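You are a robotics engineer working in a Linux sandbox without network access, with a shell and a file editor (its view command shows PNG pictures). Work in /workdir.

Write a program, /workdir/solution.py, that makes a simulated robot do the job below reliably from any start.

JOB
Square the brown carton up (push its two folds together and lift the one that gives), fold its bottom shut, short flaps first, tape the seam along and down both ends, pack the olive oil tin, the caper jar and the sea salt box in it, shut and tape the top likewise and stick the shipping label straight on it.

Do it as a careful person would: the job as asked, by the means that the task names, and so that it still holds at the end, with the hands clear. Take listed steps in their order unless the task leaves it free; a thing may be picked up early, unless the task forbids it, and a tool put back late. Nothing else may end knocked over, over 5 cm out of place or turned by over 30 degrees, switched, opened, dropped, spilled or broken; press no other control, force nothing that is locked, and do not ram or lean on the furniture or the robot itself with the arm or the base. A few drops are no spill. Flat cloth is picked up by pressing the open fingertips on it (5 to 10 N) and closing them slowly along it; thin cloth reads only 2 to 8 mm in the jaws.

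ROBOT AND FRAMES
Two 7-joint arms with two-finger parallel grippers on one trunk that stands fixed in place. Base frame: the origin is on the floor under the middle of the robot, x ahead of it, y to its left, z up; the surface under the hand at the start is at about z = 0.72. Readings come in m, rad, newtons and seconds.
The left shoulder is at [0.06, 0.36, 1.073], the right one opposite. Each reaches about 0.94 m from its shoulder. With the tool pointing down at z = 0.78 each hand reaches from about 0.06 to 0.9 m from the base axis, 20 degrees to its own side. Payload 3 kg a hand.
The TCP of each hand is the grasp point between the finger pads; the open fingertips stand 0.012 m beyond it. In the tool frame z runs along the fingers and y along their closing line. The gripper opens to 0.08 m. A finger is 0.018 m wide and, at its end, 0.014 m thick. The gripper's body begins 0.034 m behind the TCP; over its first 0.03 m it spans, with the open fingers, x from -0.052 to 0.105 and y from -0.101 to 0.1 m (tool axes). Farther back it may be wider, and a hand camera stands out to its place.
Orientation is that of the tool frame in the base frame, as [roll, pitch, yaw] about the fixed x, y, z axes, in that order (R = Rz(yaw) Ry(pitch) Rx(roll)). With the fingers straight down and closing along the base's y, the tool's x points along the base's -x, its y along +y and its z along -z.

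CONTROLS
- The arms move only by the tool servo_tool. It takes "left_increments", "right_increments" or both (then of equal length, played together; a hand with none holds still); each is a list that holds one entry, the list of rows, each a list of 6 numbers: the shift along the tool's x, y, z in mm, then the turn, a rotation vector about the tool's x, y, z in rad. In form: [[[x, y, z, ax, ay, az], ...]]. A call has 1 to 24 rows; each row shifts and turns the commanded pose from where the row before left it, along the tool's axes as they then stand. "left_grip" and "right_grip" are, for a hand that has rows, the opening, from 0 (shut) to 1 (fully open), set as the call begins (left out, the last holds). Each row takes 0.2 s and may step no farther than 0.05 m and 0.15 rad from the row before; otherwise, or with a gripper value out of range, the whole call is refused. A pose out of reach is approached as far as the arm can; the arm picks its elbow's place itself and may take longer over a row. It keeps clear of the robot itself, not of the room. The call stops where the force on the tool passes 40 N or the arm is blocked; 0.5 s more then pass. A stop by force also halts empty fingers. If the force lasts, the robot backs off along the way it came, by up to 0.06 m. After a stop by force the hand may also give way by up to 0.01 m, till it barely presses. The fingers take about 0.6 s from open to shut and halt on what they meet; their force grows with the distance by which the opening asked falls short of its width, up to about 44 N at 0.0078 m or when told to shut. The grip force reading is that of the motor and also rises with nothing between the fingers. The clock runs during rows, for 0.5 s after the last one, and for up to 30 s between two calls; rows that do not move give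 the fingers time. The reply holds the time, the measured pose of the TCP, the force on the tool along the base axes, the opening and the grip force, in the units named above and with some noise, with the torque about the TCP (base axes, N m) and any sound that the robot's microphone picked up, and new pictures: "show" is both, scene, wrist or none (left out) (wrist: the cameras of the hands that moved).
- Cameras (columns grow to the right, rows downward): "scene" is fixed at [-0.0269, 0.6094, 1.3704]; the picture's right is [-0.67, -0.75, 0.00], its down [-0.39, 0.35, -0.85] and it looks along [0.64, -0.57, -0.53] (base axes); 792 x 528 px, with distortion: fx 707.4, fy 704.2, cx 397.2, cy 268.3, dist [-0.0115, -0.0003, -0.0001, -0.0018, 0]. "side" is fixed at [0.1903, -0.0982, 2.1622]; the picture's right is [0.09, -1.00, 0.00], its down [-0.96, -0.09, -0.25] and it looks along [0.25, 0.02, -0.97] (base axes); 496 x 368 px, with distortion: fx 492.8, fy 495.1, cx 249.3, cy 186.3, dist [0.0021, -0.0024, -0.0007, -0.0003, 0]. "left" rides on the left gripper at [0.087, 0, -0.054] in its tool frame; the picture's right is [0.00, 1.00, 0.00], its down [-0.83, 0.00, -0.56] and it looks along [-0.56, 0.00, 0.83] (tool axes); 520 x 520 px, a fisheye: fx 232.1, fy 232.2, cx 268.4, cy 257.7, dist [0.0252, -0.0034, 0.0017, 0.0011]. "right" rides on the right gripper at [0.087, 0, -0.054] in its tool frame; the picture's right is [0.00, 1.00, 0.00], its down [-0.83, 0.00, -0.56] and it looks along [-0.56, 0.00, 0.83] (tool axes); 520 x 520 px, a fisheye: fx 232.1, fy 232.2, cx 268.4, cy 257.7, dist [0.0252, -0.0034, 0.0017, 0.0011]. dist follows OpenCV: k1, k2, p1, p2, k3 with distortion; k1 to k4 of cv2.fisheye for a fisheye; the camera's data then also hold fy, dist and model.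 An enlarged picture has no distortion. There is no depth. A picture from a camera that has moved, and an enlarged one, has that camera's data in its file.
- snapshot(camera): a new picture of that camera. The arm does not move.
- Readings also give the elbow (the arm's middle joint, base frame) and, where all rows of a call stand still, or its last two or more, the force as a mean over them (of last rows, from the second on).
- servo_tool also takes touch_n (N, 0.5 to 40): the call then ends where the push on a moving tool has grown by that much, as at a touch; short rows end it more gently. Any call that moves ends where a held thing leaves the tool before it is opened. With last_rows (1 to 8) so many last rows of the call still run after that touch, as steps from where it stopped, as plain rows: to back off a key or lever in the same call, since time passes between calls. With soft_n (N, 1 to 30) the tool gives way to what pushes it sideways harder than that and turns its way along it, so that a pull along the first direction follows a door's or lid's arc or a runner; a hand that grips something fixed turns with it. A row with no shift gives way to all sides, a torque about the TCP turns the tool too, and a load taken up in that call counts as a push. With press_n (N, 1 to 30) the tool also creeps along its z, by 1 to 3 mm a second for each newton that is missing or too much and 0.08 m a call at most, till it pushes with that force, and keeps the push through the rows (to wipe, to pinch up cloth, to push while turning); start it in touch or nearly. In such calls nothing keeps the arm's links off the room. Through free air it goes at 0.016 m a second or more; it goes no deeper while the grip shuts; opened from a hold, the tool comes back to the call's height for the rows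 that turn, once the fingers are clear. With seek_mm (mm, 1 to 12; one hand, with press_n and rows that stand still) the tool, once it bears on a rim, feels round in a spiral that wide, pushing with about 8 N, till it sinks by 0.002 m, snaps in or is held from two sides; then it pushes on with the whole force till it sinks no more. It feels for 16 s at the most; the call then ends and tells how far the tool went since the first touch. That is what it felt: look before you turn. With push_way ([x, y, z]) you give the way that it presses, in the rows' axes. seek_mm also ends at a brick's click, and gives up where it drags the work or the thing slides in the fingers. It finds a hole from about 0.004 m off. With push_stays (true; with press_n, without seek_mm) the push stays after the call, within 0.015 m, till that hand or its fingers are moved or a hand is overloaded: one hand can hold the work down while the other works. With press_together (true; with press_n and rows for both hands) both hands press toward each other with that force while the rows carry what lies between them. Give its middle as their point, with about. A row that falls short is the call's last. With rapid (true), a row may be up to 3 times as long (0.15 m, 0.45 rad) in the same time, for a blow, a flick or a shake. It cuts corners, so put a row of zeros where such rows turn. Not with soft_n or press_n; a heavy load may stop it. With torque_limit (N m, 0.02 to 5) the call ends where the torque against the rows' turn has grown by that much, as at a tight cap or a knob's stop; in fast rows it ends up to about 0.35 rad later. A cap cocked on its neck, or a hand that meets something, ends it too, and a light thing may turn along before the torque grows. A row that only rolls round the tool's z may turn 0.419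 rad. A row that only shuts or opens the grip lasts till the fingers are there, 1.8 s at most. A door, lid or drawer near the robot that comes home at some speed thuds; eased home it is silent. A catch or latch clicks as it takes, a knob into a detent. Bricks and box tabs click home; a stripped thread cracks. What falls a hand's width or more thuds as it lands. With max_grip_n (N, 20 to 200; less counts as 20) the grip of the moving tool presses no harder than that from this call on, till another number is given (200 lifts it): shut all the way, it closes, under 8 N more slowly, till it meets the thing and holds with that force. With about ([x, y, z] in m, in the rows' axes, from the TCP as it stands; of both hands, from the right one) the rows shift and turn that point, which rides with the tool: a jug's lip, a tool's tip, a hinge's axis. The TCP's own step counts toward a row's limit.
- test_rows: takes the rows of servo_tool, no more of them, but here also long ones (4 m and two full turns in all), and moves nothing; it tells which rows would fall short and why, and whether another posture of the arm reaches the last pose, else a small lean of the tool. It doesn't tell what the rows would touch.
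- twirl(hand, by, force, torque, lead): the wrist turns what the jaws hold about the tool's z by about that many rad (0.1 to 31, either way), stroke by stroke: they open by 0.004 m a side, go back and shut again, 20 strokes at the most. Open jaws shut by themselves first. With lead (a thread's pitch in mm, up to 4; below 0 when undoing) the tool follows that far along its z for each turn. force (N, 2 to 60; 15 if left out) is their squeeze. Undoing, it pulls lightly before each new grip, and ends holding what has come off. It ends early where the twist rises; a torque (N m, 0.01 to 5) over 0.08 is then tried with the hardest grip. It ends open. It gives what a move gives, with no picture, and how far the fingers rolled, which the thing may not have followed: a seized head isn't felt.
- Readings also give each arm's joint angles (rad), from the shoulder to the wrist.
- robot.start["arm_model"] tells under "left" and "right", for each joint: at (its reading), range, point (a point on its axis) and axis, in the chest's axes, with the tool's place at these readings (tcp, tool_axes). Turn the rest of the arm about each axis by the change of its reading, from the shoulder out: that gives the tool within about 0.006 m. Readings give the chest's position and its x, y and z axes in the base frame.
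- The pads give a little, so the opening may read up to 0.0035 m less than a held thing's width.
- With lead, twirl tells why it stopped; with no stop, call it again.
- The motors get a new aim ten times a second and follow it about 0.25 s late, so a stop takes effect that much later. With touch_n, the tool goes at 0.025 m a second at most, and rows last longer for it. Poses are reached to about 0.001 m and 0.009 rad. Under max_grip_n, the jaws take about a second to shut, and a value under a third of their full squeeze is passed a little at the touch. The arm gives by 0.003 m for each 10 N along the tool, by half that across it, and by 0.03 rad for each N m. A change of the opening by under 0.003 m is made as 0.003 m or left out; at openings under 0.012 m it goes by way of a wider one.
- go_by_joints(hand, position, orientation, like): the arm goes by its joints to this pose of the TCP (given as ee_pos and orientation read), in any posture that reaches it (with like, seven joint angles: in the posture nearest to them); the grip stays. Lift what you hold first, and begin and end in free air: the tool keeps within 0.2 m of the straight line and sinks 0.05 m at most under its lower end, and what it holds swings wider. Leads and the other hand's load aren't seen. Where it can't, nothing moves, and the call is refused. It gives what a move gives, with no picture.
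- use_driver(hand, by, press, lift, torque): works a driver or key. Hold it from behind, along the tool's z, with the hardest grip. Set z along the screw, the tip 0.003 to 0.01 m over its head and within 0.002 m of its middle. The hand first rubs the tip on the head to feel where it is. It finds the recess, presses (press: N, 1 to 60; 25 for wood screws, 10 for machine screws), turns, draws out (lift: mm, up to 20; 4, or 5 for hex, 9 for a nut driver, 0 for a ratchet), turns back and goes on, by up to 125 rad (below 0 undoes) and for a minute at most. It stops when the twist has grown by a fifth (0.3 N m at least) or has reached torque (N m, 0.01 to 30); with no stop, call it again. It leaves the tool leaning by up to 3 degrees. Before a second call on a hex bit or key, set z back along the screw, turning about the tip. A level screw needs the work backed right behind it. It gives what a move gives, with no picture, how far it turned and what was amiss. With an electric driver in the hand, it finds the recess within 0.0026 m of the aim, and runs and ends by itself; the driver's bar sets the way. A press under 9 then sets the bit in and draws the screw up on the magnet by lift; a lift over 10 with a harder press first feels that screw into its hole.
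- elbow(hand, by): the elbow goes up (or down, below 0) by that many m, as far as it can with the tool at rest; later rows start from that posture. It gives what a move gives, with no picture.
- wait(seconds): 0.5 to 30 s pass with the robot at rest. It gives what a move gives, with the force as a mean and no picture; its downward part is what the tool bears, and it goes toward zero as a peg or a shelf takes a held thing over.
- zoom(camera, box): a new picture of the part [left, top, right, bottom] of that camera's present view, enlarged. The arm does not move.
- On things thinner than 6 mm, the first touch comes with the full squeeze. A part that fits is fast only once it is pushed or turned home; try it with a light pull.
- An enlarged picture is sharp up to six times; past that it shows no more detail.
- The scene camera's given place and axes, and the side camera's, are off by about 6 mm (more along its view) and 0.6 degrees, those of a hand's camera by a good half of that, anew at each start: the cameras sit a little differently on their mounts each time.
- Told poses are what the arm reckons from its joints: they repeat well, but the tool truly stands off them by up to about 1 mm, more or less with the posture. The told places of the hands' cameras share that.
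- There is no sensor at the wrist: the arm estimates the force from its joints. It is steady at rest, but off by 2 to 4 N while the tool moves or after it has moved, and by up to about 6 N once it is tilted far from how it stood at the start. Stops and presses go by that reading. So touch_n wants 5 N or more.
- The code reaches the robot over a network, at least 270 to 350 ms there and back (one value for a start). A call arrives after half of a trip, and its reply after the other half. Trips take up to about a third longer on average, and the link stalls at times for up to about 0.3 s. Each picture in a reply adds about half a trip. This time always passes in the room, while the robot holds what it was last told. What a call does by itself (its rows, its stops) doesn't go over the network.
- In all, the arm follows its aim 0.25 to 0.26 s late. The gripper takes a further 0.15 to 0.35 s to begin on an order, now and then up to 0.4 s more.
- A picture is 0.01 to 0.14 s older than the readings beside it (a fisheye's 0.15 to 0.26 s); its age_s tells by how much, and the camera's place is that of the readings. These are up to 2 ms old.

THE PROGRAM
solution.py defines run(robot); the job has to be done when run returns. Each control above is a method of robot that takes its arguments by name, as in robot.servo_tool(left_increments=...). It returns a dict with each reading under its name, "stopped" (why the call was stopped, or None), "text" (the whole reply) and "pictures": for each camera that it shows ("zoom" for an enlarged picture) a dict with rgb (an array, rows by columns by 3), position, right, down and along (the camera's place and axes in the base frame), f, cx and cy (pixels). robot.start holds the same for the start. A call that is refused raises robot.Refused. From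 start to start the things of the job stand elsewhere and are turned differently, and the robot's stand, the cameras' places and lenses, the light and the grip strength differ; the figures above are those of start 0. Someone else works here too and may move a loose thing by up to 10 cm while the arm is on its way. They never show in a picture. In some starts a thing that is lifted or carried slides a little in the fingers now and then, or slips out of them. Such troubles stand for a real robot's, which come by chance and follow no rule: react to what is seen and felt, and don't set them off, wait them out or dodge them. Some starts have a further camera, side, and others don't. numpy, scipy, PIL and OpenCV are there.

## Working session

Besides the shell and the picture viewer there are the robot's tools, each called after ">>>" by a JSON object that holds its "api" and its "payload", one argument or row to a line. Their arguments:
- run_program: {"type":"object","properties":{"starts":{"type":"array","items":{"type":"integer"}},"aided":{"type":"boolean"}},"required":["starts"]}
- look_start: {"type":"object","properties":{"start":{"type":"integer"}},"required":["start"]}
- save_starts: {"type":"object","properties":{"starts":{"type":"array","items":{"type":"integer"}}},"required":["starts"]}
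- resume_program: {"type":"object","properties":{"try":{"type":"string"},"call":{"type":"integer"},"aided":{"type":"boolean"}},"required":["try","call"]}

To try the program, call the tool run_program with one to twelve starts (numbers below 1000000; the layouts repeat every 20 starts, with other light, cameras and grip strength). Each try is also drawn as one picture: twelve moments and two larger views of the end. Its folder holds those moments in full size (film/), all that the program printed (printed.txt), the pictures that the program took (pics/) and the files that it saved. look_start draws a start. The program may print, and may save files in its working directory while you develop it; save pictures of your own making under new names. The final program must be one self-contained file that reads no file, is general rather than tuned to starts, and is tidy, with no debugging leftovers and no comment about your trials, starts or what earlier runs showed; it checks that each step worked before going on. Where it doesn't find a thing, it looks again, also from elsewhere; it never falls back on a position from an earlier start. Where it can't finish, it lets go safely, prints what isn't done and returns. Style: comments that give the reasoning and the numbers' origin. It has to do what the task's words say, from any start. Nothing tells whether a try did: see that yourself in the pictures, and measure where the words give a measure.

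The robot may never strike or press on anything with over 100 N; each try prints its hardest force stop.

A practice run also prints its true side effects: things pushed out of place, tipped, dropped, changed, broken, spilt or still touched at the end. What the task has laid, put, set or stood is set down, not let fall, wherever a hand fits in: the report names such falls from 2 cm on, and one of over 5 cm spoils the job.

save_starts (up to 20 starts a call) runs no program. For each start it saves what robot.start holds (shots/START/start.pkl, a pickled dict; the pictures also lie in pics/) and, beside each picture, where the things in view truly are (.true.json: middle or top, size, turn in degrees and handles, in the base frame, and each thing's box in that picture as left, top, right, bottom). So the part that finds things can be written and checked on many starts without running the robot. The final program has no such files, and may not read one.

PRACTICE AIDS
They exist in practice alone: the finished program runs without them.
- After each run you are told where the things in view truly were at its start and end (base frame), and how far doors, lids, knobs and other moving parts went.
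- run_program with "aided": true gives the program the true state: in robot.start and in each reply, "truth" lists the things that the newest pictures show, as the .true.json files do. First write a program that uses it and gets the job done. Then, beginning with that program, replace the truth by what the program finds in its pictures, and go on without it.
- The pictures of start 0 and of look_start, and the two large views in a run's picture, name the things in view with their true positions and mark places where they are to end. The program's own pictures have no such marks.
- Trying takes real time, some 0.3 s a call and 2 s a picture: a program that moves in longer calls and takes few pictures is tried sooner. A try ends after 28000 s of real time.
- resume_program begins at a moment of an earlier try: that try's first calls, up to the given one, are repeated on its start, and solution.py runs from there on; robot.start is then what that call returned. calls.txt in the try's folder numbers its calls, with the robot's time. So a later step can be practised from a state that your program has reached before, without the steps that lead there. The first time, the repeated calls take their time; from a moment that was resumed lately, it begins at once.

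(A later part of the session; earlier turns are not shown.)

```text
truly, at the start (base frame, m): brown carton middle [0.518, -0.125, 0.722], turned -90.0 degrees; olive oil tin middle [0.422, 0.16, 0.74], turned -38.0 degrees; brown carton inside top [0.473, -0.125, 0.793], turned -90.0 degrees; caper jar middle [0.596, 0.136, 0.753], turned -19.0 degrees; sea salt box middle [0.755, 0.088, 0.74], turned -99.0 degrees; shipping label middle [0.743, -0.045, 0.795], turned -90.0 degrees; blue lid middle [0.598, 0.265, 0.732], turned -90.0 degrees; green lid middle [0.513, 0.265, 0.732], turned -90.0 degrees; salt pot middle [0.598, 0.34, 0.743], turned -90.0 degrees; yellow stopper middle [0.683, 0.265, 0.733], turned -90.0 degrees; oregano pot middle [0.513, 0.34, 0.743], turned -90.0 degrees; oil cruet middle [0.683, 0.34, 0.767], turned -90.0 degrees; black lid middle [0.428, 0.265, 0.732], turned -90.0 degrees; pepper pot middle [0.428, 0.34, 0.743], turned -90.0 degrees; brown carton back top flap middle [0.604, -0.265, 0.731], turned to 0.0 degrees (shut 90.0, open 0.0); brown carton right top flap middle [0.6, -0.3, 0.724], turned to -0.0 degrees (shut 90.0, open 0.0)
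truly, at the end (base frame, m): brown carton middle [0.451, -0.144, 0.772], turned 3.0 degrees; olive oil tin middle [0.481, -0.215, 0.746], turned -179.0 degrees; brown carton inside top [0.455, -0.216, 0.728], turned 3.0 degrees; caper jar middle [0.385, -0.223, 0.76], turned -92.0 degrees; sea salt box middle [0.462, -0.214, 0.786], turned -177.0 degrees; shipping label middle [0.453, -0.179, 0.825], turned -87.0 degrees; brown carton back top flap middle [0.458, -0.252, 0.823], turned to 90.2 degrees (shut 90.0, open 0.0); brown carton front top flap middle [0.453, -0.18, 0.823], turned to 90.2 degrees (shut 90.0, open 0.0); brown carton right top flap middle [0.527, -0.213, 0.819], turned to 89.9 degrees (shut 90.0, open 0.0); brown carton left top flap middle [0.385, -0.219, 0.819], turned to 89.9 degrees (shut 90.0, open 0.0); brown carton back wall middle [0.46, -0.288, 0.772], turned to 90.9 degrees (shut 90.0, open 0.0); brown carton right wall middle [0.562, -0.211, 0.772], turned to 89.1 degrees (shut 90.0, open 0.0); brown carton left wall middle [0.349, -0.221, 0.772], turned to 89.1 degrees (shut 90.0, open 0.0); red tape gun middle [0.553, -0.471, 0.749], turned 11.0 degrees; brown carton back bottom flap middle [0.458, -0.252, 0.722], turned to 90.0 degrees (shut 90.0, open 0.0); brown carton left bottom flap middle [0.385, -0.219, 0.725], turned to 89.7 degrees (shut 90.0, open 0.0)
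truly, parts that move: brown carton back top flap turns from 90 (shut) to 0 (open) degrees: 0 at the start, -141.2 to 90.3 on the way, 90.2 at the end; brown carton right top flap turns from 90 (shut) to 0 (open) degrees: -0 at the start, -3.8 to 98.4 on the way, 89.9 at the end; brown carton back wall turns from 90 (shut) to 0 (open) degrees: 178 at the start, 80.9 to 178 on the way, 90.9 at the end; brown carton right wall turns from 90 (shut) to 0 (open) degrees: 2 at the start, 2 to 99.1 on the way, 89.1 at the end; brown carton back bottom flap turns from 90 (shut) to 0 (open) degrees: 0 at the start, -1.3 to 90.4 on the way, 90 at the end; brown carton right bottom flap turns from 90 (shut) to 0 (open) degrees: -0 at the start, -0.1 to 145.3 on the way, 89.7 at the end; brown carton front top flap turns from 90 (shut) to 0 (open) degrees: 0 at the start, -139.7 to 90.3 on the way, 90.2 at the end; brown carton left top flap turns from 90 (shut) to 0 (open) degrees: 0 at the start, -1.6 to 106.4 on the way, 89.9 at the end

start 146: the program ran to its end; ended at 1152 s after 479 calls; force stops 0; side effects: olive oil tin was let fall 2 cm into its place; picture: runs/099_start146/film.png
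truly, at the start (base frame, m): brown carton middle [0.476, -0.036, 0.722], turned -91.0 degrees; olive oil tin middle [0.474, 0.214, 0.74], turned -140.0 degrees; brown carton inside top [0.431, -0.035, 0.793], turned -91.0 degrees; caper jar middle [0.593, 0.118, 0.753], turned 103.0 degrees; sea salt box middle [0.72, 0.187, 0.74], turned 168.0 degrees; shipping label middle [0.716, -0.039, 0.795], turned -111.0 degrees; green lid middle [0.513, 0.365, 0.732], turned -90.0 degrees; brown carton back top flap middle [0.561, -0.177, 0.731], turned to 0.0 degrees (shut 90.0, open 0.0); blue lid middle [0.598, 0.365, 0.732], turned -90.0 degrees; black lid middle [0.428, 0.365, 0.732], turned -90.0 degrees; brown carton right top flap middle [0.556, -0.212, 0.724], turned to -0.0 degrees (shut 90.0, open 0.0); brown carton back wall middle [0.474, -0.176, 0.731], turned to 178.0 degrees (shut 90.0, open 0.0); brown carton right wall middle [0.474, -0.211, 0.724], turned to 2.0 degrees (shut 90.0, open 0.0); yellow stopper middle [0.683, 0.365, 0.733], turned -90.0 degrees; oregano pot middle [0.513, 0.44, 0.743], turned -90.0 degrees; brown carton front top flap middle [0.562, -0.037, 0.722], turned to 0.0 degrees (shut 90.0, open 0.0)
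truly, at the end (base frame, m): brown carton middle [0.464, -0.144, 0.772], turned 44.0 degrees; olive oil tin middle [0.529, -0.177, 0.746], turned -137.0 degrees; caper jar middle [0.461, -0.245, 0.76], turned 71.0 degrees; sea salt box middle [0.517, -0.188, 0.786], turned -134.0 degrees; shipping label middle [0.494, -0.166, 0.825], turned -45.0 degrees; brown carton back top flap middle [0.541, -0.22, 0.823], turned to 90.2 degrees (shut 90.0, open 0.0); brown carton front top flap middle [0.489, -0.17, 0.823], turned to 90.3 degrees (shut 90.0, open 0.0); brown carton right top flap middle [0.567, -0.146, 0.819], turned to 89.9 degrees (shut 90.0, open 0.0); brown carton left top flap middle [0.464, -0.244, 0.819], turned to 89.9 degrees (shut 90.0, open 0.0); brown carton back wall middle [0.566, -0.246, 0.772], turned to 90.9 degrees (shut 90.0, open 0.0); red tape gun middle [0.54, -0.361, 0.749], turned 10.0 degrees; brown carton right wall middle [0.592, -0.121, 0.772], turned to 89.1 degrees (shut 90.0, open 0.0); brown carton left wall middle [0.438, -0.269, 0.772], turned to 89.1 degrees (shut 90.0, open 0.0); brown carton back bottom flap middle [0.541, -0.22, 0.722], turned to 90.0 degrees (shut 90.0, open 0.0); brown carton front bottom flap middle [0.489, -0.17, 0.722], turned to 90.0 degrees (shut 90.0, open 0.0); brown carton left bottom flap middle [0.464, -0.244, 0.725], turned to 89.7 degrees (shut 90.0, open 0.0)
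truly, parts that move: brown carton back top flap turns from 90 (shut) to 0 (open) degrees: 0 at the start, -140.3 to 90.3 on the way, 90.2 at the end; brown carton right top flap turns from 90 (shut) to 0 (open) degrees: -0 at the start, -3.8 to 96 on the way, 89.9 at the end; brown carton back wall turns from 90 (shut) to 0 (open) degrees: 178 at the start, 80.9 to 178 on the way, 90.9 at the end; brown carton right wall turns from 90 (shut) to 0 (open) degrees: 2 at the start, 2 to 99.1 on the way, 89.1 at the end; brown carton front top flap turns from 90 (shut) to 0 (open) degrees: 0 at the start, -142.2 to 90.3 on the way, 90.3 at the end; brown carton left bottom flap turns from 90 (shut) to 0 (open) degrees: 0 at the start, 0 to 146.2 on the way, 89.7 at the end; brown carton left wall turns from 90 (shut) to 0 (open) degrees: 2 at the start, 2 to 99.1 on the way, 89.1 at the end; brown carton front bottom flap turns from 90 (shut) to 0 (open) degrees: 0 at the start, -0.5 to 90.4 on the way, 90 at the end

start 147: the program ran to its end; ended at 1064 s after 454 calls; force stops 0; side effects: olive oil tin was let fall 2 cm into its place; picture: runs/099_start147/film.png
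truly, at the start (base frame, m): brown carton middle [0.423, -0.159, 0.722], turned -95.0 degrees; olive oil tin middle [0.4, 0.052, 0.74], turned -157.0 degrees; brown carton inside top [0.378, -0.156, 0.793], turned -95.0 degrees; caper jar middle [0.593, -0.019, 0.753], turned -117.0 degrees; sea salt box middle [0.637, 0.078, 0.74], turned -107.0 degrees; shipping label middle [0.715, -0.052, 0.795], turned -113.0 degrees; yellow stopper middle [0.633, 0.215, 0.733], turned -90.0 degrees; oil cruet middle [0.633, 0.29, 0.767], turned -90.0 degrees; blue lid middle [0.548, 0.215, 0.732], turned -90.0 degrees; brown carton back top flap middle [0.498, -0.306, 0.731], turned to 0.0 degrees (shut 90.0, open 0.0); label feeder middle [0.739, -0.062, 0.757], turned -113.0 degrees; salt pot middle [0.548, 0.29, 0.743], turned -90.0 degrees; brown carton right top flap middle [0.491, -0.34, 0.724], turned to -0.0 degrees (shut 90.0, open 0.0); brown carton back wall middle [0.412, -0.299, 0.731], turned to 178.0 degrees (shut 90.0, open 0.0); brown carton right wall middle [0.409, -0.334, 0.724], turned to 2.0 degrees (shut 90.0, open 0.0); green lid middle [0.463, 0.215, 0.732], turned -90.0 degrees
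truly, at the end (base frame, m): brown carton middle [0.471, -0.201, 0.772], turned 4.0 degrees; olive oil tin middle [0.499, -0.27, 0.746], turned -177.0 degrees; brown carton inside top [0.476, -0.273, 0.728], turned 4.0 degrees; caper jar middle [0.407, -0.28, 0.76], turned 128.0 degrees; sea salt box middle [0.481, -0.273, 0.785], turned 4.0 degrees; shipping label middle [0.476, -0.238, 0.825], turned -87.0 degrees; brown carton front top flap middle [0.473, -0.237, 0.823], turned to 90.2 degrees (shut 90.0, open 0.0); brown carton back top flap middle [0.481, -0.309, 0.823], turned to 90.2 degrees (shut 90.0, open 0.0); brown carton left top flap middle [0.406, -0.277, 0.819], turned to 89.9 degrees (shut 90.0, open 0.0); brown carton right top flap middle [0.548, -0.268, 0.819], turned to 89.9 degrees (shut 90.0, open 0.0); brown carton back wall middle [0.483, -0.344, 0.772], turned to 91.0 degrees (shut 90.0, open 0.0); brown carton left wall middle [0.37, -0.28, 0.772], turned to 89.0 degrees (shut 90.0, open 0.0); brown carton right wall middle [0.584, -0.265, 0.772], turned to 89.0 degrees (shut 90.0, open 0.0); red tape gun middle [0.492, -0.517, 0.749], turned 10.0 degrees; brown carton left bottom flap middle [0.406, -0.277, 0.725], turned to 89.7 degrees (shut 90.0, open 0.0); brown carton front bottom flap middle [0.473, -0.237, 0.722], turned to 90.0 degrees (shut 90.0, open 0.0)
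truly, parts that move: brown carton back top flap turns from 90 (shut) to 0 (open) degrees: 0 at the start, -141 to 90.3 on the way, 90.2 at the end; brown carton right top flap turns from 90 (shut) to 0 (open) degrees: -0 at the start, -3.9 to 98.4 on the way, 89.9 at the end; brown carton back wall turns from 90 (shut) to 0 (open) degrees: 178 at the start, 81.4 to 178 on the way, 91 at the end; brown carton right wall turns from 90 (shut) to 0 (open) degrees: 2 at the start, 2 to 98.6 on the way, 89 at the end; brown carton back bottom flap turns from 90 (shut) to 0 (open) degrees: 0 at the start, -1.3 to 90.4 on the way, 90 at the end; brown carton right bottom flap turns from 90 (shut) to 0 (open) degrees: -0 at the start, -0 to 141.5 on the way, 89.7 at the end; brown carton front top flap turns from 90 (shut) to 0 (open) degrees: 0 at the start, -143.1 to 90.3 on the way, 90.2 at the end; brown carton left top flap turns from 90 (shut) to 0 (open) degrees: 0 at the start, -0.6 to 108.3 on the way, 89.9 at the end

start 148: the program ran to its end; ended at 1379 s after 559 calls; force stops 0; side effects: none; picture: runs/099_start148/film.png
truly, at the start (base frame, m): brown carton middle [0.481, -0.05, 0.722], turned -98.0 degrees; olive oil tin middle [0.334, 0.145, 0.74], turned -129.0 degrees; brown carton inside top [0.437, -0.044, 0.793], turned -98.0 degrees; caper jar middle [0.472, 0.142, 0.753], turned -36.0 degrees; sea salt box middle [0.615, 0.115, 0.74], turned 12.0 degrees; shipping label middle [0.656, -0.008, 0.795], turned -108.0 degrees; brown carton back top flap middle [0.547, -0.2, 0.731], turned to 0.0 degrees (shut 90.0, open 0.0); brown carton right top flap middle [0.538, -0.235, 0.724], turned to -0.0 degrees (shut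 90.0, open 0.0); yellow stopper middle [0.583, 0.265, 0.733], turned -90.0 degrees; blue lid middle [0.498, 0.265, 0.732], turned -90.0 degrees; brown carton back wall middle [0.461, -0.188, 0.731], turned to 178.0 degrees (shut 90.0, open 0.0); oil cruet middle [0.583, 0.34, 0.767], turned -90.0 degrees; brown carton right wall middle [0.456, -0.223, 0.724], turned to 2.0 degrees (shut 90.0, open 0.0); red tape gun middle [0.467, -0.407, 0.749], turned 31.0 degrees; salt pot middle [0.498, 0.34, 0.743], turned -90.0 degrees; green lid middle [0.413, 0.265, 0.732], turned -90.0 degrees
truly, at the end (base frame, m): brown carton middle [0.404, -0.08, 0.772], turned 10.0 degrees; olive oil tin middle [0.443, -0.145, 0.747], turned 10.0 degrees; brown carton inside top [0.417, -0.15, 0.728], turned 10.0 degrees; caper jar middle [0.348, -0.163, 0.76], turned -73.0 degrees; sea salt box middle [0.424, -0.146, 0.787], turned 12.0 degrees; shipping label middle [0.412, -0.113, 0.825], turned -80.0 degrees; brown carton back top flap middle [0.426, -0.185, 0.823], turned to 90.2 degrees (shut 90.0, open 0.0); brown carton front top flap middle [0.411, -0.115, 0.823], turned to 90.2 degrees (shut 90.0, open 0.0); brown carton right top flap middle [0.488, -0.138, 0.819], turned to 89.9 degrees (shut 90.0, open 0.0); brown carton left top flap middle [0.348, -0.162, 0.819], turned to 89.9 degrees (shut 90.0, open 0.0); brown carton back wall middle [0.432, -0.221, 0.772], turned to 90.9 degrees (shut 90.0, open 0.0); brown carton right wall middle [0.523, -0.131, 0.772], turned to 89.1 degrees (shut 90.0, open 0.0); brown carton left wall middle [0.313, -0.169, 0.772], turned to 89.1 degrees (shut 90.0, open 0.0); red tape gun middle [0.467, -0.402, 0.749], turned 30.0 degrees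; brown carton back bottom flap middle [0.426, -0.185, 0.722], turned to 90.0 degrees (shut 90.0, open 0.0); brown carton front bottom flap middle [0.411, -0.115, 0.722], turned to 90.0 degrees (shut 90.0, open 0.0)
truly, parts that move: brown carton back top flap turns from 90 (shut) to 0 (open) degrees: 0 at the start, -138.5 to 90.3 on the way, 90.2 at the end; brown carton right top flap turns from 90 (shut) to 0 (open) degrees: -0 at the start, -3.9 to 95.2 on the way, 89.9 at the end; brown carton back wall turns from 90 (shut) to 0 (open) degrees: 178 at the start, 80.8 to 178 on the way, 90.9 at the end; brown carton right wall turns from 90 (shut) to 0 (open) degrees: 2 at the start, 2 to 99.3 on the way, 89.1 at the end; brown carton left bottom flap turns from 90 (shut) to 0 (open) degrees: 0 at the start, 0 to 138.5 on the way, 89.7 at the end; brown carton front bottom flap turns from 90 (shut) to 0 (open) degrees: 0 at the start, -0.1 to 90.4 on the way, 90 at the end; brown carton left wall turns from 90 (shut) to 0 (open) degrees: 2 at the start, 2 to 99.3 on the way, 89.1 at the end; brown carton back bottom flap turns from 90 (shut) to 0 (open) degrees: 0 at the start, -1.5 to 90.3 on the way, 90 at the end

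start 149: the program ran to its end; ended at 1243 s after 533 calls; force stops 0; side effects: none; picture: runs/099_start149/film.png
truly, at the start (base frame, m): brown carton middle [0.468, -0.225, 0.722], turned -90.0 degrees; olive oil tin middle [0.466, 0.073, 0.74], turned -25.0 degrees; brown carton inside top [0.423, -0.225, 0.793], turned -90.0 degrees; caper jar middle [0.403, -0.058, 0.753], turned 127.0 degrees; sea salt box middle [0.663, 0.035, 0.74], turned 92.0 degrees; shipping label middle [0.693, -0.145, 0.795], turned -90.0 degrees; yellow stopper middle [0.633, 0.165, 0.733], turned -90.0 degrees; oil cruet middle [0.633, 0.24, 0.767], turned -90.0 degrees; blue lid middle [0.548, 0.165, 0.732], turned -90.0 degrees; salt pot middle [0.548, 0.24, 0.743], turned -90.0 degrees; brown carton back top flap middle [0.554, -0.365, 0.731], turned to 0.0 degrees (shut 90.0, open 0.0); brown carton back wall middle [0.468, -0.365, 0.731], turned to 178.0 degrees (shut 90.0, open 0.0); brown carton right top flap middle [0.55, -0.4, 0.724], turned to -0.0 degrees (shut 90.0, open 0.0); green lid middle [0.463, 0.165, 0.732], turned -90.0 degrees; brown carton right wall middle [0.468, -0.4, 0.724], turned to 2.0 degrees (shut 90.0, open 0.0); tray leaflet middle [0.857, 0.33, 0.853], turned -90.0 degrees
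truly, at the end (base frame, m): brown carton middle [0.44, -0.224, 0.772], turned -16.0 degrees; olive oil tin middle [0.445, -0.301, 0.746], turned 163.0 degrees; brown carton inside top [0.42, -0.293, 0.728], turned -16.0 degrees; caper jar middle [0.349, -0.277, 0.76], turned -11.0 degrees; sea salt box middle [0.424, -0.295, 0.785], turned -17.0 degrees; shipping label middle [0.432, -0.261, 0.825], turned -106.0 degrees; brown carton left top flap middle [0.352, -0.274, 0.819], turned to 89.9 degrees (shut 90.0, open 0.0); brown carton right top flap middle [0.489, -0.314, 0.819], turned to 89.9 degrees (shut 90.0, open 0.0); brown carton front top flap middle [0.43, -0.259, 0.823], turned to 90.2 degrees (shut 90.0, open 0.0); brown carton back top flap middle [0.412, -0.329, 0.823], turned to 90.2 degrees (shut 90.0, open 0.0); brown carton right wall middle [0.523, -0.323, 0.772], turned to 89.2 degrees (shut 90.0, open 0.0); brown carton left wall middle [0.318, -0.264, 0.772], turned to 89.2 degrees (shut 90.0, open 0.0); brown carton back wall middle [0.402, -0.363, 0.772], turned to 90.8 degrees (shut 90.0, open 0.0); brown carton left bottom flap middle [0.352, -0.274, 0.725], turned to 89.7 degrees (shut 90.0, open 0.0); brown carton front bottom flap middle [0.43, -0.259, 0.722], turned to 90.0 degrees (shut 90.0, open 0.0); brown carton back bottom flap middle [0.412, -0.329, 0.722], turned to 90.0 degrees (shut 90.0, open 0.0)
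truly, parts that move: brown carton back top flap turns from 90 (shut) to 0 (open) degrees: 0 at the start, -140.1 to 90.3 on the way, 90.2 at the end; brown carton back wall turns from 90 (shut) to 0 (open) degrees: 178 at the start, 81.2 to 178 on the way, 90.8 at the end; brown carton right top flap turns from 90 (shut) to 0 (open) degrees: -0 at the start, -3.8 to 98.4 on the way, 89.9 at the end; brown carton right wall turns from 90 (shut) to 0 (open) degrees: 2 at the start, 2 to 98.8 on the way, 89.2 at the end; brown carton back bottom flap turns from 90 (shut) to 0 (open) degrees: 0 at the start, -1.3 to 90.3 on the way, 90 at the end; brown carton right bottom flap turns from 90 (shut) to 0 (open) degrees: -0 at the start, -0 to 142.6 on the way, 89.7 at the end; brown carton front top flap turns from 90 (shut) to 0 (open) degrees: 0 at the start, -142.3 to 90.3 on the way, 90.2 at the end; brown carton left top flap turns from 90 (shut) to 0 (open) degrees: 0 at the start, -3.2 to 108 on the way, 89.9 at the end

start 150: the program ran to its end; ended at 1228 s after 504 calls; force stops 0; side effects: none; picture: runs/099_start150/film.png
truly, at the start (base frame, m): brown carton middle [0.37, -0.022, 0.722], turned -97.0 degrees; olive oil tin middle [0.323, 0.198, 0.74], turned -58.0 degrees; brown carton inside top [0.325, -0.017, 0.793], turned -97.0 degrees; caper jar middle [0.515, 0.251, 0.753], turned 34.0 degrees; sea salt box middle [0.532, 0.127, 0.74], turned 140.0 degrees; shipping label middle [0.607, -0.014, 0.795], turned -85.0 degrees; label feeder middle [0.633, -0.012, 0.757], turned -85.0 degrees; yellow stopper middle [0.583, 0.365, 0.733], turned -90.0 degrees; blue lid middle [0.498, 0.365, 0.732], turned -90.0 degrees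; carton leaflet middle [0.819, -0.252, 0.853], turned -89.0 degrees; oil cruet middle [0.583, 0.44, 0.767], turned -90.0 degrees; green lid middle [0.413, 0.365, 0.732], turned -90.0 degrees; salt pot middle [0.498, 0.44, 0.743], turned -90.0 degrees; oregano pot middle [0.413, 0.44, 0.743], turned -90.0 degrees; brown carton back top flap middle [0.438, -0.172, 0.731], turned to 0.0 degrees (shut 90.0, open 0.0); brown carton front top flap middle [0.455, -0.033, 0.722], turned to 0.0 degrees (shut 90.0, open 0.0)
truly, at the end (base frame, m): brown carton middle [0.385, -0.118, 0.772], turned 5.0 degrees; olive oil tin middle [0.414, -0.183, 0.746], turned -173.0 degrees; brown carton inside top [0.391, -0.19, 0.728], turned 5.0 degrees; caper jar middle [0.32, -0.2, 0.76], turned -37.0 degrees; sea salt box middle [0.398, -0.188, 0.786], turned 5.0 degrees; shipping label middle [0.39, -0.155, 0.825], turned -84.0 degrees; brown carton front top flap middle [0.388, -0.154, 0.823], turned to 90.2 degrees (shut 90.0, open 0.0); brown carton back top flap middle [0.397, -0.225, 0.823], turned to 90.2 degrees (shut 90.0, open 0.0); brown carton left top flap middle [0.321, -0.196, 0.819], turned to 89.9 degrees (shut 90.0, open 0.0); brown carton right top flap middle [0.463, -0.183, 0.819], turned to 89.9 degrees (shut 90.0, open 0.0); brown carton back wall middle [0.4, -0.261, 0.772], turned to 90.8 degrees (shut 90.0, open 0.0); brown carton left wall middle [0.286, -0.2, 0.772], turned to 89.2 degrees (shut 90.0, open 0.0); brown carton right wall middle [0.499, -0.179, 0.772], turned to 89.2 degrees (shut 90.0, open 0.0); red tape gun middle [0.448, -0.363, 0.749], turned 14.0 degrees; brown carton front bottom flap middle [0.388, -0.154, 0.722], turned to 90.0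 degrees (shut 90.0, open 0.0); brown carton left bottom flap middle [0.321, -0.196, 0.725], turned to 89.7 degrees (shut 90.0, open 0.0)
truly, parts that move: brown carton back top flap turns from 90 (shut) to 0 (open) degrees: 0 at the start, -139.6 to 90.4 on the way, 90.2 at the end; brown carton front top flap turns from 90 (shut) to 0 (open) degrees: 0 at the start, -142.8 to 90.3 on the way, 90.2 at the end; brown carton left bottom flap turns from 90 (shut) to 0 (open) degrees: 0 at the start, 0 to 140.6 on the way, 89.7 at the end; brown carton front bottom flap turns from 90 (shut) to 0 (open) degrees: 0 at the start, -0.4 to 90.4 on the way, 90 at the end; brown carton left wall turns from 90 (shut) to 0 (open) degrees: 2 at the start, 2 to 98.7 on the way, 89.2 at the end; brown carton left top flap turns from 90 (shut) to 0 (open) degrees: 0 at the start, -1.7 to 108.4 on the way, 89.9 at the end; brown carton back bottom flap turns from 90 (shut) to 0 (open) degrees: 0 at the start, -1.3 to 90.4 on the way, 90 at the end; brown carton back wall turns from 90 (shut) to 0 (open) degrees: 178 at the start, 81.3 to 178 on the way, 90.8 at the end

start 151: the program ran to its end; ended at 1105 s after 468 calls; force stops 0; side effects: olive oil tin was let fall 2 cm into its place; picture: runs/099_start151/film.png
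truly, at the start (base frame, m): brown carton middle [0.539, -0.195, 0.722], turned -81.0 degrees; olive oil tin middle [0.415, 0.056, 0.74], turned 41.0 degrees; brown carton inside top [0.494, -0.202, 0.793], turned -81.0 degrees; caper jar middle [0.682, 0.094, 0.753], turned -97.0 degrees; sea salt box middle [0.558, 0.041, 0.74], turned -124.0 degrees; shipping label middle [0.715, -0.05, 0.795], turned -101.0 degrees; oil cruet middle [0.633, 0.29, 0.767], turned -90.0 degrees; brown carton back wall middle [0.56, -0.334, 0.731], turned to 178.0 degrees (shut 90.0, open 0.0); yellow stopper middle [0.633, 0.215, 0.733], turned -90.0 degrees; brown carton back bottom flap middle [0.474, -0.347, 0.731], turned to 0.0 degrees (shut 90.0, open 0.0); brown carton right wall middle [0.565, -0.369, 0.724], turned to 2.0 degrees (shut 90.0, open 0.0); brown carton back top flap middle [0.645, -0.321, 0.731], turned to 0.0 degrees (shut 90.0, open 0.0); salt pot middle [0.548, 0.29, 0.743], turned -90.0 degrees; brown carton right bottom flap middle [0.484, -0.381, 0.724], turned to -0.0 degrees (shut 90.0, open 0.0); blue lid middle [0.548, 0.215, 0.732], turned -90.0 degrees; brown carton left wall middle [0.533, -0.161, 0.728], turned to 2.0 degrees (shut 90.0, open 0.0)
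truly, at the end (base frame, m): brown carton middle [0.471, -0.204, 0.772], turned 4.0 degrees; olive oil tin middle [0.507, -0.272, 0.747], turned 5.0 degrees; brown carton inside top [0.476, -0.275, 0.728], turned 4.0 degrees; caper jar middle [0.405, -0.279, 0.76], turned -168.0 degrees; sea salt box middle [0.484, -0.274, 0.786], turned -176.0 degrees; shipping label middle [0.482, -0.24, 0.825], turned -86.0 degrees; brown carton front top flap middle [0.474, -0.239, 0.823], turned to 90.2 degrees (shut 90.0, open 0.0); brown carton back top flap middle [0.481, -0.311, 0.823], turned to 90.2 degrees (shut 90.0, open 0.0); brown carton right top flap middle [0.548, -0.271, 0.819], turned to 89.9 degrees (shut 90.0, open 0.0); brown carton left top flap middle [0.406, -0.28, 0.819], turned to 89.9 degrees (shut 90.0, open 0.0); brown carton back wall middle [0.483, -0.347, 0.772], turned to 90.9 degrees (shut 90.0, open 0.0); brown carton right wall middle [0.584, -0.268, 0.772], turned to 89.1 degrees (shut 90.0, open 0.0); brown carton left wall middle [0.371, -0.283, 0.772], turned to 89.1 degrees (shut 90.0, open 0.0); red tape gun middle [0.555, -0.506, 0.749], turned 9.0 degrees; brown carton front bottom flap middle [0.474, -0.239, 0.722], turned to 90.0 degrees (shut 90.0, open 0.0); brown carton back bottom flap middle [0.481, -0.311, 0.722], turned to 90.0 degrees (shut 90.0, open 0.0)
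truly, parts that move: brown carton back wall turns from 90 (shut) to 0 (open) degrees: 178 at the start, 81.5 to 178 on the way, 90.9 at the end; brown carton back bottom flap turns from 90 (shut) to 0 (open) degrees: 0 at the start, -1.3 to 90.4 on the way, 90 at the end; brown carton right wall turns from 90 (shut) to 0 (open) degrees: 2 at the start, 2 to 98.5 on the way, 89.1 at the end; brown carton back top flap turns from 90 (shut) to 0 (open) degrees: 0 at the start, -136.9 to 90.4 on the way, 90.2 at the end; brown carton right bottom flap turns from 90 (shut) to 0 (open) degrees: -0 at the start, -0.1 to 137.2 on the way, 89.7 at the end; brown carton left wall turns from 90 (shut) to 0 (open) degrees: 2 at the start, 2 to 98.5 on the way, 89.1 at the end; brown carton front top flap turns from 90 (shut) to 0 (open) degrees: 0 at the start, -142.7 to 90.3 on the way, 90.2 at the end; brown carton left top flap turns from 90 (shut) to 0 (open) degrees: 0 at the start, -1.9 to 104.3 on the way, 89.9 at the end

start 153: the program ran to its end; ended at 1107 s after 471 calls; force stops 0; side effects: none; picture: runs/099_start153/film.png
truly, at the start (base frame, m): brown carton middle [0.468, -0.088, 0.722], turned -77.0 degrees; olive oil tin middle [0.428, 0.14, 0.74], turned 78.0 degrees; brown carton inside top [0.424, -0.098, 0.793], turned -77.0 degrees; caper jar middle [0.62, 0.173, 0.753], turned -176.0 degrees; sea salt box middle [0.518, 0.117, 0.74], turned -82.0 degrees; shipping label middle [0.705, -0.035, 0.795], turned -78.0 degrees; red tape gun middle [0.592, -0.417, 0.749], turned 11.0 degrees; black lid middle [0.428, 0.315, 0.732], turned -90.0 degrees; brown carton right top flap middle [0.589, -0.239, 0.724], turned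 to -0.0 degrees (shut 90.0, open 0.0); green lid middle [0.513, 0.315, 0.732], turned -90.0 degrees; brown carton back top flap middle [0.584, -0.204, 0.731], turned to 0.0 degrees (shut 90.0, open 0.0); pepper pot middle [0.428, 0.39, 0.743], turned -90.0 degrees; brown carton right wall middle [0.508, -0.258, 0.724], turned to 2.0 degrees (shut 90.0, open 0.0); brown carton back wall middle [0.5, -0.224, 0.731], turned to 178.0 degrees (shut 90.0, open 0.0); oregano pot middle [0.513, 0.39, 0.743], turned -90.0 degrees; blue lid middle [0.598, 0.315, 0.732], turned -90.0 degrees
truly, at the end (base frame, m): brown carton middle [0.424, -0.161, 0.772], turned -2.0 degrees; olive oil tin middle [0.445, -0.231, 0.746], turned 178.0 degrees; brown carton inside top [0.422, -0.233, 0.728], turned -2.0 degrees; caper jar middle [0.352, -0.23, 0.76], turned 106.0 degrees; sea salt box middle [0.428, -0.229, 0.786], turned 177.0 degrees; shipping label middle [0.423, -0.198, 0.825], turned -91.0 degrees; brown carton back top flap middle [0.422, -0.269, 0.823], turned to 90.2 degrees (shut 90.0, open 0.0); brown carton front top flap middle [0.423, -0.197, 0.823], turned to 90.2 degrees (shut 90.0, open 0.0); brown carton left top flap middle [0.351, -0.231, 0.819], turned to 89.9 degrees (shut 90.0, open 0.0); brown carton right top flap middle [0.494, -0.236, 0.819], turned to 89.9 degrees (shut 90.0, open 0.0); brown carton back wall middle [0.421, -0.305, 0.772], turned to 90.9 degrees (shut 90.0, open 0.0); brown carton left wall middle [0.316, -0.23, 0.772], turned to 89.1 degrees (shut 90.0, open 0.0); brown carton right wall middle [0.529, -0.236, 0.772], turned to 89.1 degrees (shut 90.0, open 0.0); red tape gun middle [0.592, -0.41, 0.749], turned 11.0 degrees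; brown carton left bottom flap middle [0.351, -0.231, 0.725], turned to 89.7 degrees (shut 90.0, open 0.0); brown carton front bottom flap middle [0.423, -0.197, 0.722], turned to 90.0 degrees (shut 90.0, open 0.0)
truly, parts that move: brown carton right top flap turns from 90 (shut) to 0 (open) degrees: -0 at the start, -3.9 to 95.3 on the way, 89.9 at the end; brown carton back top flap turns from 90 (shut) to 0 (open) degrees: 0 at the start, -140.6 to 90.3 on the way, 90.2 at the end; brown carton right wall turns from 90 (shut) to 0 (open) degrees: 2 at the start, 2 to 98.3 on the way, 89.1 at the end; brown carton back wall turns from 90 (shut) to 0 (open) degrees: 178 at the start, 81.7 to 178 on the way, 90.9 at the end; brown carton back bottom flap turns from 90 (shut) to 0 (open) degrees: 0 at the start, -1.3 to 90.4 on the way, 90 at the end; brown carton right bottom flap turns from 90 (shut) to 0 (open) degrees: -0 at the start, -0.2 to 138.4 on the way, 89.7 at the end; brown carton front top flap turns from 90 (shut) to 0 (open) degrees: 0 at the start, -144.9 to 90.3 on the way, 90.2 at the end; brown carton left wall turns from 90 (shut) to 0 (open) degrees: 2 at the start, 2 to 98.3 on the way, 89.1 at the end

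start 155: the program ran to its end; ended at 1145 s after 475 calls; force stops 0; side effects: none; picture: runs/099_start155/film.png
truly, at the start (base frame, m): olive oil tin middle [0.543, 0.178, 0.74], turned -160.0 degrees; brown carton inside top [0.506, -0.045, 0.793], turned -106.0 degrees; caper jar middle [0.679, 0.097, 0.753], turned 161.0 degrees; sea salt box middle [0.836, 0.061, 0.74], turned -172.0 degrees; shipping label middle [0.752, -0.163, 0.795], turned -70.0 degrees; black lid middle [0.478, 0.265, 0.732], turned -90.0 degrees; green lid middle [0.563, 0.265, 0.732], turned -90.0 degrees; pepper pot middle [0.478, 0.34, 0.743], turned -90.0 degrees; oregano pot middle [0.563, 0.34, 0.743], turned -90.0 degrees; brown carton back top flap middle [0.594, -0.215, 0.731], turned to 0.0 degrees (shut 90.0, open 0.0); brown carton right top flap middle [0.581, -0.248, 0.724], turned to -0.0 degrees (shut 90.0, open 0.0); blue lid middle [0.648, 0.265, 0.732], turned -90.0 degrees; label feeder middle [0.777, -0.154, 0.757], turned -70.0 degrees; salt pot middle [0.648, 0.34, 0.743], turned -90.0 degrees; brown carton back wall middle [0.511, -0.192, 0.731], turned to 178.0 degrees (shut 90.0, open 0.0); brown carton right wall middle [0.502, -0.226, 0.724], turned to 2.0 degrees (shut 90.0, open 0.0)
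truly, at the end (base frame, m): brown carton middle [0.496, 0.094, 0.772], turned -3.0 degrees; brown carton inside top [0.492, 0.022, 0.728], turned -3.0 degrees; caper jar middle [0.421, 0.028, 0.76], turned 83.0 degrees; sea salt box middle [0.497, 0.023, 0.785], turned 177.0 degrees; shipping label middle [0.501, 0.055, 0.825], turned -93.0 degrees; brown carton front top flap middle [0.494, 0.058, 0.823], turned to 90.2 degrees (shut 90.0, open 0.0); brown carton back top flap middle [0.492, -0.014, 0.823], turned to 90.2 degrees (shut 90.0, open 0.0); brown carton left top flap middle [0.422, 0.026, 0.819], turned to 89.9 degrees (shut 90.0, open 0.0); brown carton right top flap middle [0.564, 0.018, 0.819], turned to 89.9 degrees (shut 90.0, open 0.0); brown carton back wall middle [0.49, -0.05, 0.772], turned to 90.9 degrees (shut 90.0, open 0.0); brown carton left wall middle [0.387, 0.028, 0.772], turned to 89.1 degrees (shut 90.0, open 0.0); brown carton right wall middle [0.6, 0.016, 0.772], turned to 89.1 degrees (shut 90.0, open 0.0); brown carton left bottom flap middle [0.422, 0.026, 0.725], turned to 89.7 degrees (shut 90.0, open 0.0); brown carton front bottom flap middle [0.494, 0.058, 0.722], turned to 90.0 degrees (shut 90.0, open 0.0); brown carton back bottom flap middle [0.492, -0.014, 0.722], turned to 90.0 degrees (shut 90.0, open 0.0); black lid middle [0.478, 0.265, 0.732], turned -90.0 degrees
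truly, parts that move: brown carton back top flap turns from 90 (shut) to 0 (open) degrees: 0 at the start, -140.6 to 90.3 on the way, 90.2 at the end; brown carton right top flap turns from 90 (shut) to 0 (open) degrees: -0 at the start, -3.8 to 95.2 on the way, 89.9 at the end; brown carton back wall turns from 90 (shut) to 0 (open) degrees: 178 at the start, 81.4 to 178 on the way, 90.9 at the end; brown carton right wall turns from 90 (shut) to 0 (open) degrees: 2 at the start, 2 to 98.6 on the way, 89.1 at the end; brown carton left bottom flap turns from 90 (shut) to 0 (open) degrees: 0 at the start, 0 to 139.7 on the way, 89.7 at the end; brown carton front bottom flap turns from 90 (shut) to 0 (open) degrees: 0 at the start, -0.4 to 90.4 on the way, 90 at the end; brown carton left wall turns from 90 (shut) to 0 (open) degrees: 2 at the start, 2 to 98.6 on the way, 89.1 at the end; brown carton back bottom flap turns from 90 (shut) to 0 (open) degrees: 0 at the start, -1.3 to 90.3 on the way, 90 at the end
```

```bash
cd /workdir/dev; for s in 140 143 144 145 146 147 148 149 150 151 153 155; do echo "== $s"; grep -v "moved \|^\[\| see \|hover\|plan_\|find_\|refit\|  cal\|gun lifted\|gun after\|heard: snap$" ../runs/099_start$s/log.txt | cut -c1-150 | tr '\n' ';' ; echo; done
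```

```text
== 140
  tape (1.000,0.066,0.066) v172l;  #393 servo heard: rip, rip, snap, rip;  tape (1.000,0.072,0.072) v412l;  label None true (376.0,-81.8,-27.8) -42 tilt 0;  lies v450l 0.00 of 77;  lies v453l 0.01 of 77;  label ('(0.4,37.9)', 0.2) true (1.9,36.2,2.1) 0 tilt 0;DONE t1130;
== 143
  #65 FORCE left (4,26,5);  #65 FORCE right (-4,-27,-0);  tape (1.000,0.068,0.066) v190l;  #452 servo heard: rip, rip, snap, rip;  tape (1.000,0.072,0.072) v471l;  label None true (240.6,-133.7,-27.8) -49 tilt 0;  lies v508l 0.00 of 77;  lies v511l 0.00 of 77;  label ('(-0.1,37.1)', 0.4) true (0.1,35.4,2.1) 0 tilt 0;DONE t1266;
== 144
  #30 FORCE left (7,27,2);  #30 FORCE right (-9,-28,4);  tape (1.000,0.066,0.066) v156l;packing the caper jar: the caper jar has been moved;  TROUBLE1 #250 <lambda>:2540 pack:1949 take:1850 ;  #381 servo stopped in row 5 (right hand): the held thing left the tool; the commanded pose is now the measured one;taking the tape gun: stopped in row 5 (right hand): the held thing left the tool; the commanded pose is now the measured one;  #416 servo heard: rip, rip, snap, rip;  tape (1.000,0.072,0.072) v435l;  label None true (353.3,-37.0,-27.8) -26 tilt 0;  lies v472l 0.00 of 77;  lies v475l 0.00 of 77;  label ('(2.6,37.2)', -0.1) true (3.0,35.7,2.1) -0 tilt 0;DONE t1179;
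== 145
  #44 FORCE left (7,26,3);  tape (1.000,0.062,0.066) v171l;  #393 servo heard: rip, rip, snap, rip;  tape (1.000,0.072,0.072) v413l;  label None true (314.9,-86.8,-27.8) -43 tilt 0;  lies v450l 0.00 of 77;  lies v453l 0.01 of 77;  label ('(-1.5,36.9)', 0.1) true (-0.2,37.4,2.1) 0 tilt 0;DONE t1096;
== 146
  #52 FORCE right (-7,-25,1);  tape (1.000,0.066,0.066) v179l;  #400 servo heard: rip, rip, snap, rip;  tape (1.000,0.072,0.072) v420l;  label None true (249.8,-117.3,-27.8) -65 tilt 0;  lies v457l 0.00 of 77;  lies v460l 0.00 of 77;  label ('(5.3,37.3)', 0.5) true (5.2,35.3,2.1) 1 tilt 0;DONE t1150;
== 147
  #44 test_ left hand would fall short: row 2 (row 2: the arm would meet the robot's body; short by 0.006 m and 0.017 rad; another posture of the arm ;  tape (1.000,0.066,0.066) v157l;  #376 servo heard: rip, rip, snap, rip;  tape (1.000,0.072,0.072) v395l;  label None true (329.0,70.9,-27.8) -57 tilt 0;  lies v432l 0.00 of 77;  lies v435l 0.00 of 77;  label ('(1.0,35.5)', -0.8) true (1.0,34.5,2.1) -1 tilt 0;DONE t1063;
== 148
  #79 FORCE right (-10,-24,2);  #150 FORCE left (1,0,28);shutting and taping the bottom: the long flaps jam;  TROUBLE1 #150 shut_and_tape:2448 fold_long:2240 ;  tape (1.000,0.068,0.068) v258l;  #383 servo stopped in row 14 (left hand): the force on the tool changed by as much as was asked; the commanded pose now lies on the row's line, as f;  #469 servo heard: rip, snap, rip;  #470 servo heard: snap, rip, rip;  #481 servo heard: rip, rip, snap, rip;  tape (1.000,0.072,0.072) v499l;  label None true (230.6,-130.7,-27.8) -68 tilt 0;  lies v537l 0.00 of 77;  lies v540l 0.01 of 77;  label ('(1.2,38.4)', 0.2) true (0.8,35.3,2.1) -0 tilt 0;DONE t1378;
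== 149
  tape (1.000,0.046,0.066) v192l;packing the caper jar: the caper jar has been moved;  TROUBLE1 #302 <lambda>:2540 pack:1949 take:1850 ;  #455 servo heard: rip, rip, snap, rip;  tape (1.000,0.072,0.072) v475l;  label None true (221.9,-125.5,-27.8) -44 tilt 0;  lies v511l 0.00 of 77;  lies v514l 0.00 of 77;  label ('(0.8,35.2)', 0.1) true (0.9,34.4,2.1) 0 tilt 0;DONE t1242;
== 150
  #72 FORCE left (3,29,2);  #72 FORCE right (-1,-28,3);  #87 test_ left hand would fall short: row 2 (row 2: the arm would meet the robot's body; short by 0.006 m and 0.017 rad; another posture of the arm ;  #89 test_ left hand would fall short: row 2 (row 2: the arm would meet the robot's body; short by 0.004 m and 0.017 rad; another posture of the arm ;  #90 test_ left hand would fall short: row 2, 3 (row 2: the arm would meet the robot's body; short by 0.006 m and 0.017 rad; another posture of the a;  tape (1.000,0.064,0.064) v203l;  #386 FORCE left (-15,7,20);  #425 servo heard: rip, rip, snap, rip;  tape (1.000,0.072,0.072) v445l;  label None true (179.6,-145.5,-27.8) -51 tilt 0;  lies v482l 0.00 of 77;  lies v485l 0.00 of 77;  label ('(1.1,34.7)', 0.0) true (0.2,34.7,2.1) 0 tilt 0;DONE t1227;
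== 151
  tape (1.000,0.064,0.066) v170l;  #388 servo heard: rip, rip, snap, rip;  tape (1.000,0.072,0.072) v407l;  label None true (328.6,77.2,-27.8) -44 tilt 0;  lies v446l 0.00 of 77;  lies v449l 0.00 of 77;  label ('(7.5,36.0)', 0.5) true (7.9,35.0,2.1) 0 tilt 0;DONE t1104;
== 153
  #30 FORCE left (-3,30,9);  #30 FORCE right (-0,-29,-1);moving it to where it is taped: the carton seems to have been moved;  tape (1.000,0.066,0.066) v170l;  #393 servo heard: rip, rip, snap, rip;  tape (1.000,0.072,0.072) v413l;  label None true (254.0,-134.5,-27.8) -36 tilt 0;  lies v449l 0.00 of 77;  lies v452l 0.00 of 77;  label ('(-0.2,36.3)', 0.2) true (1.7,34.3,2.1) 1 tilt 0;DONE t1106;
== 155
  tape (1.000,0.064,0.064) v156l;  #395 servo heard: rip, rip, snap, rip;  tape (1.000,0.072,0.072) v414l;  label None true (234.3,-126.8,-27.8) -17 tilt 0;  lies v453l 0.00 of 77;  lies v456l 0.00 of 77;  label ('(5.6,34.1)', -0.3) true (6.3,32.8,2.1) 0 tilt 0;DONE t1143;
```

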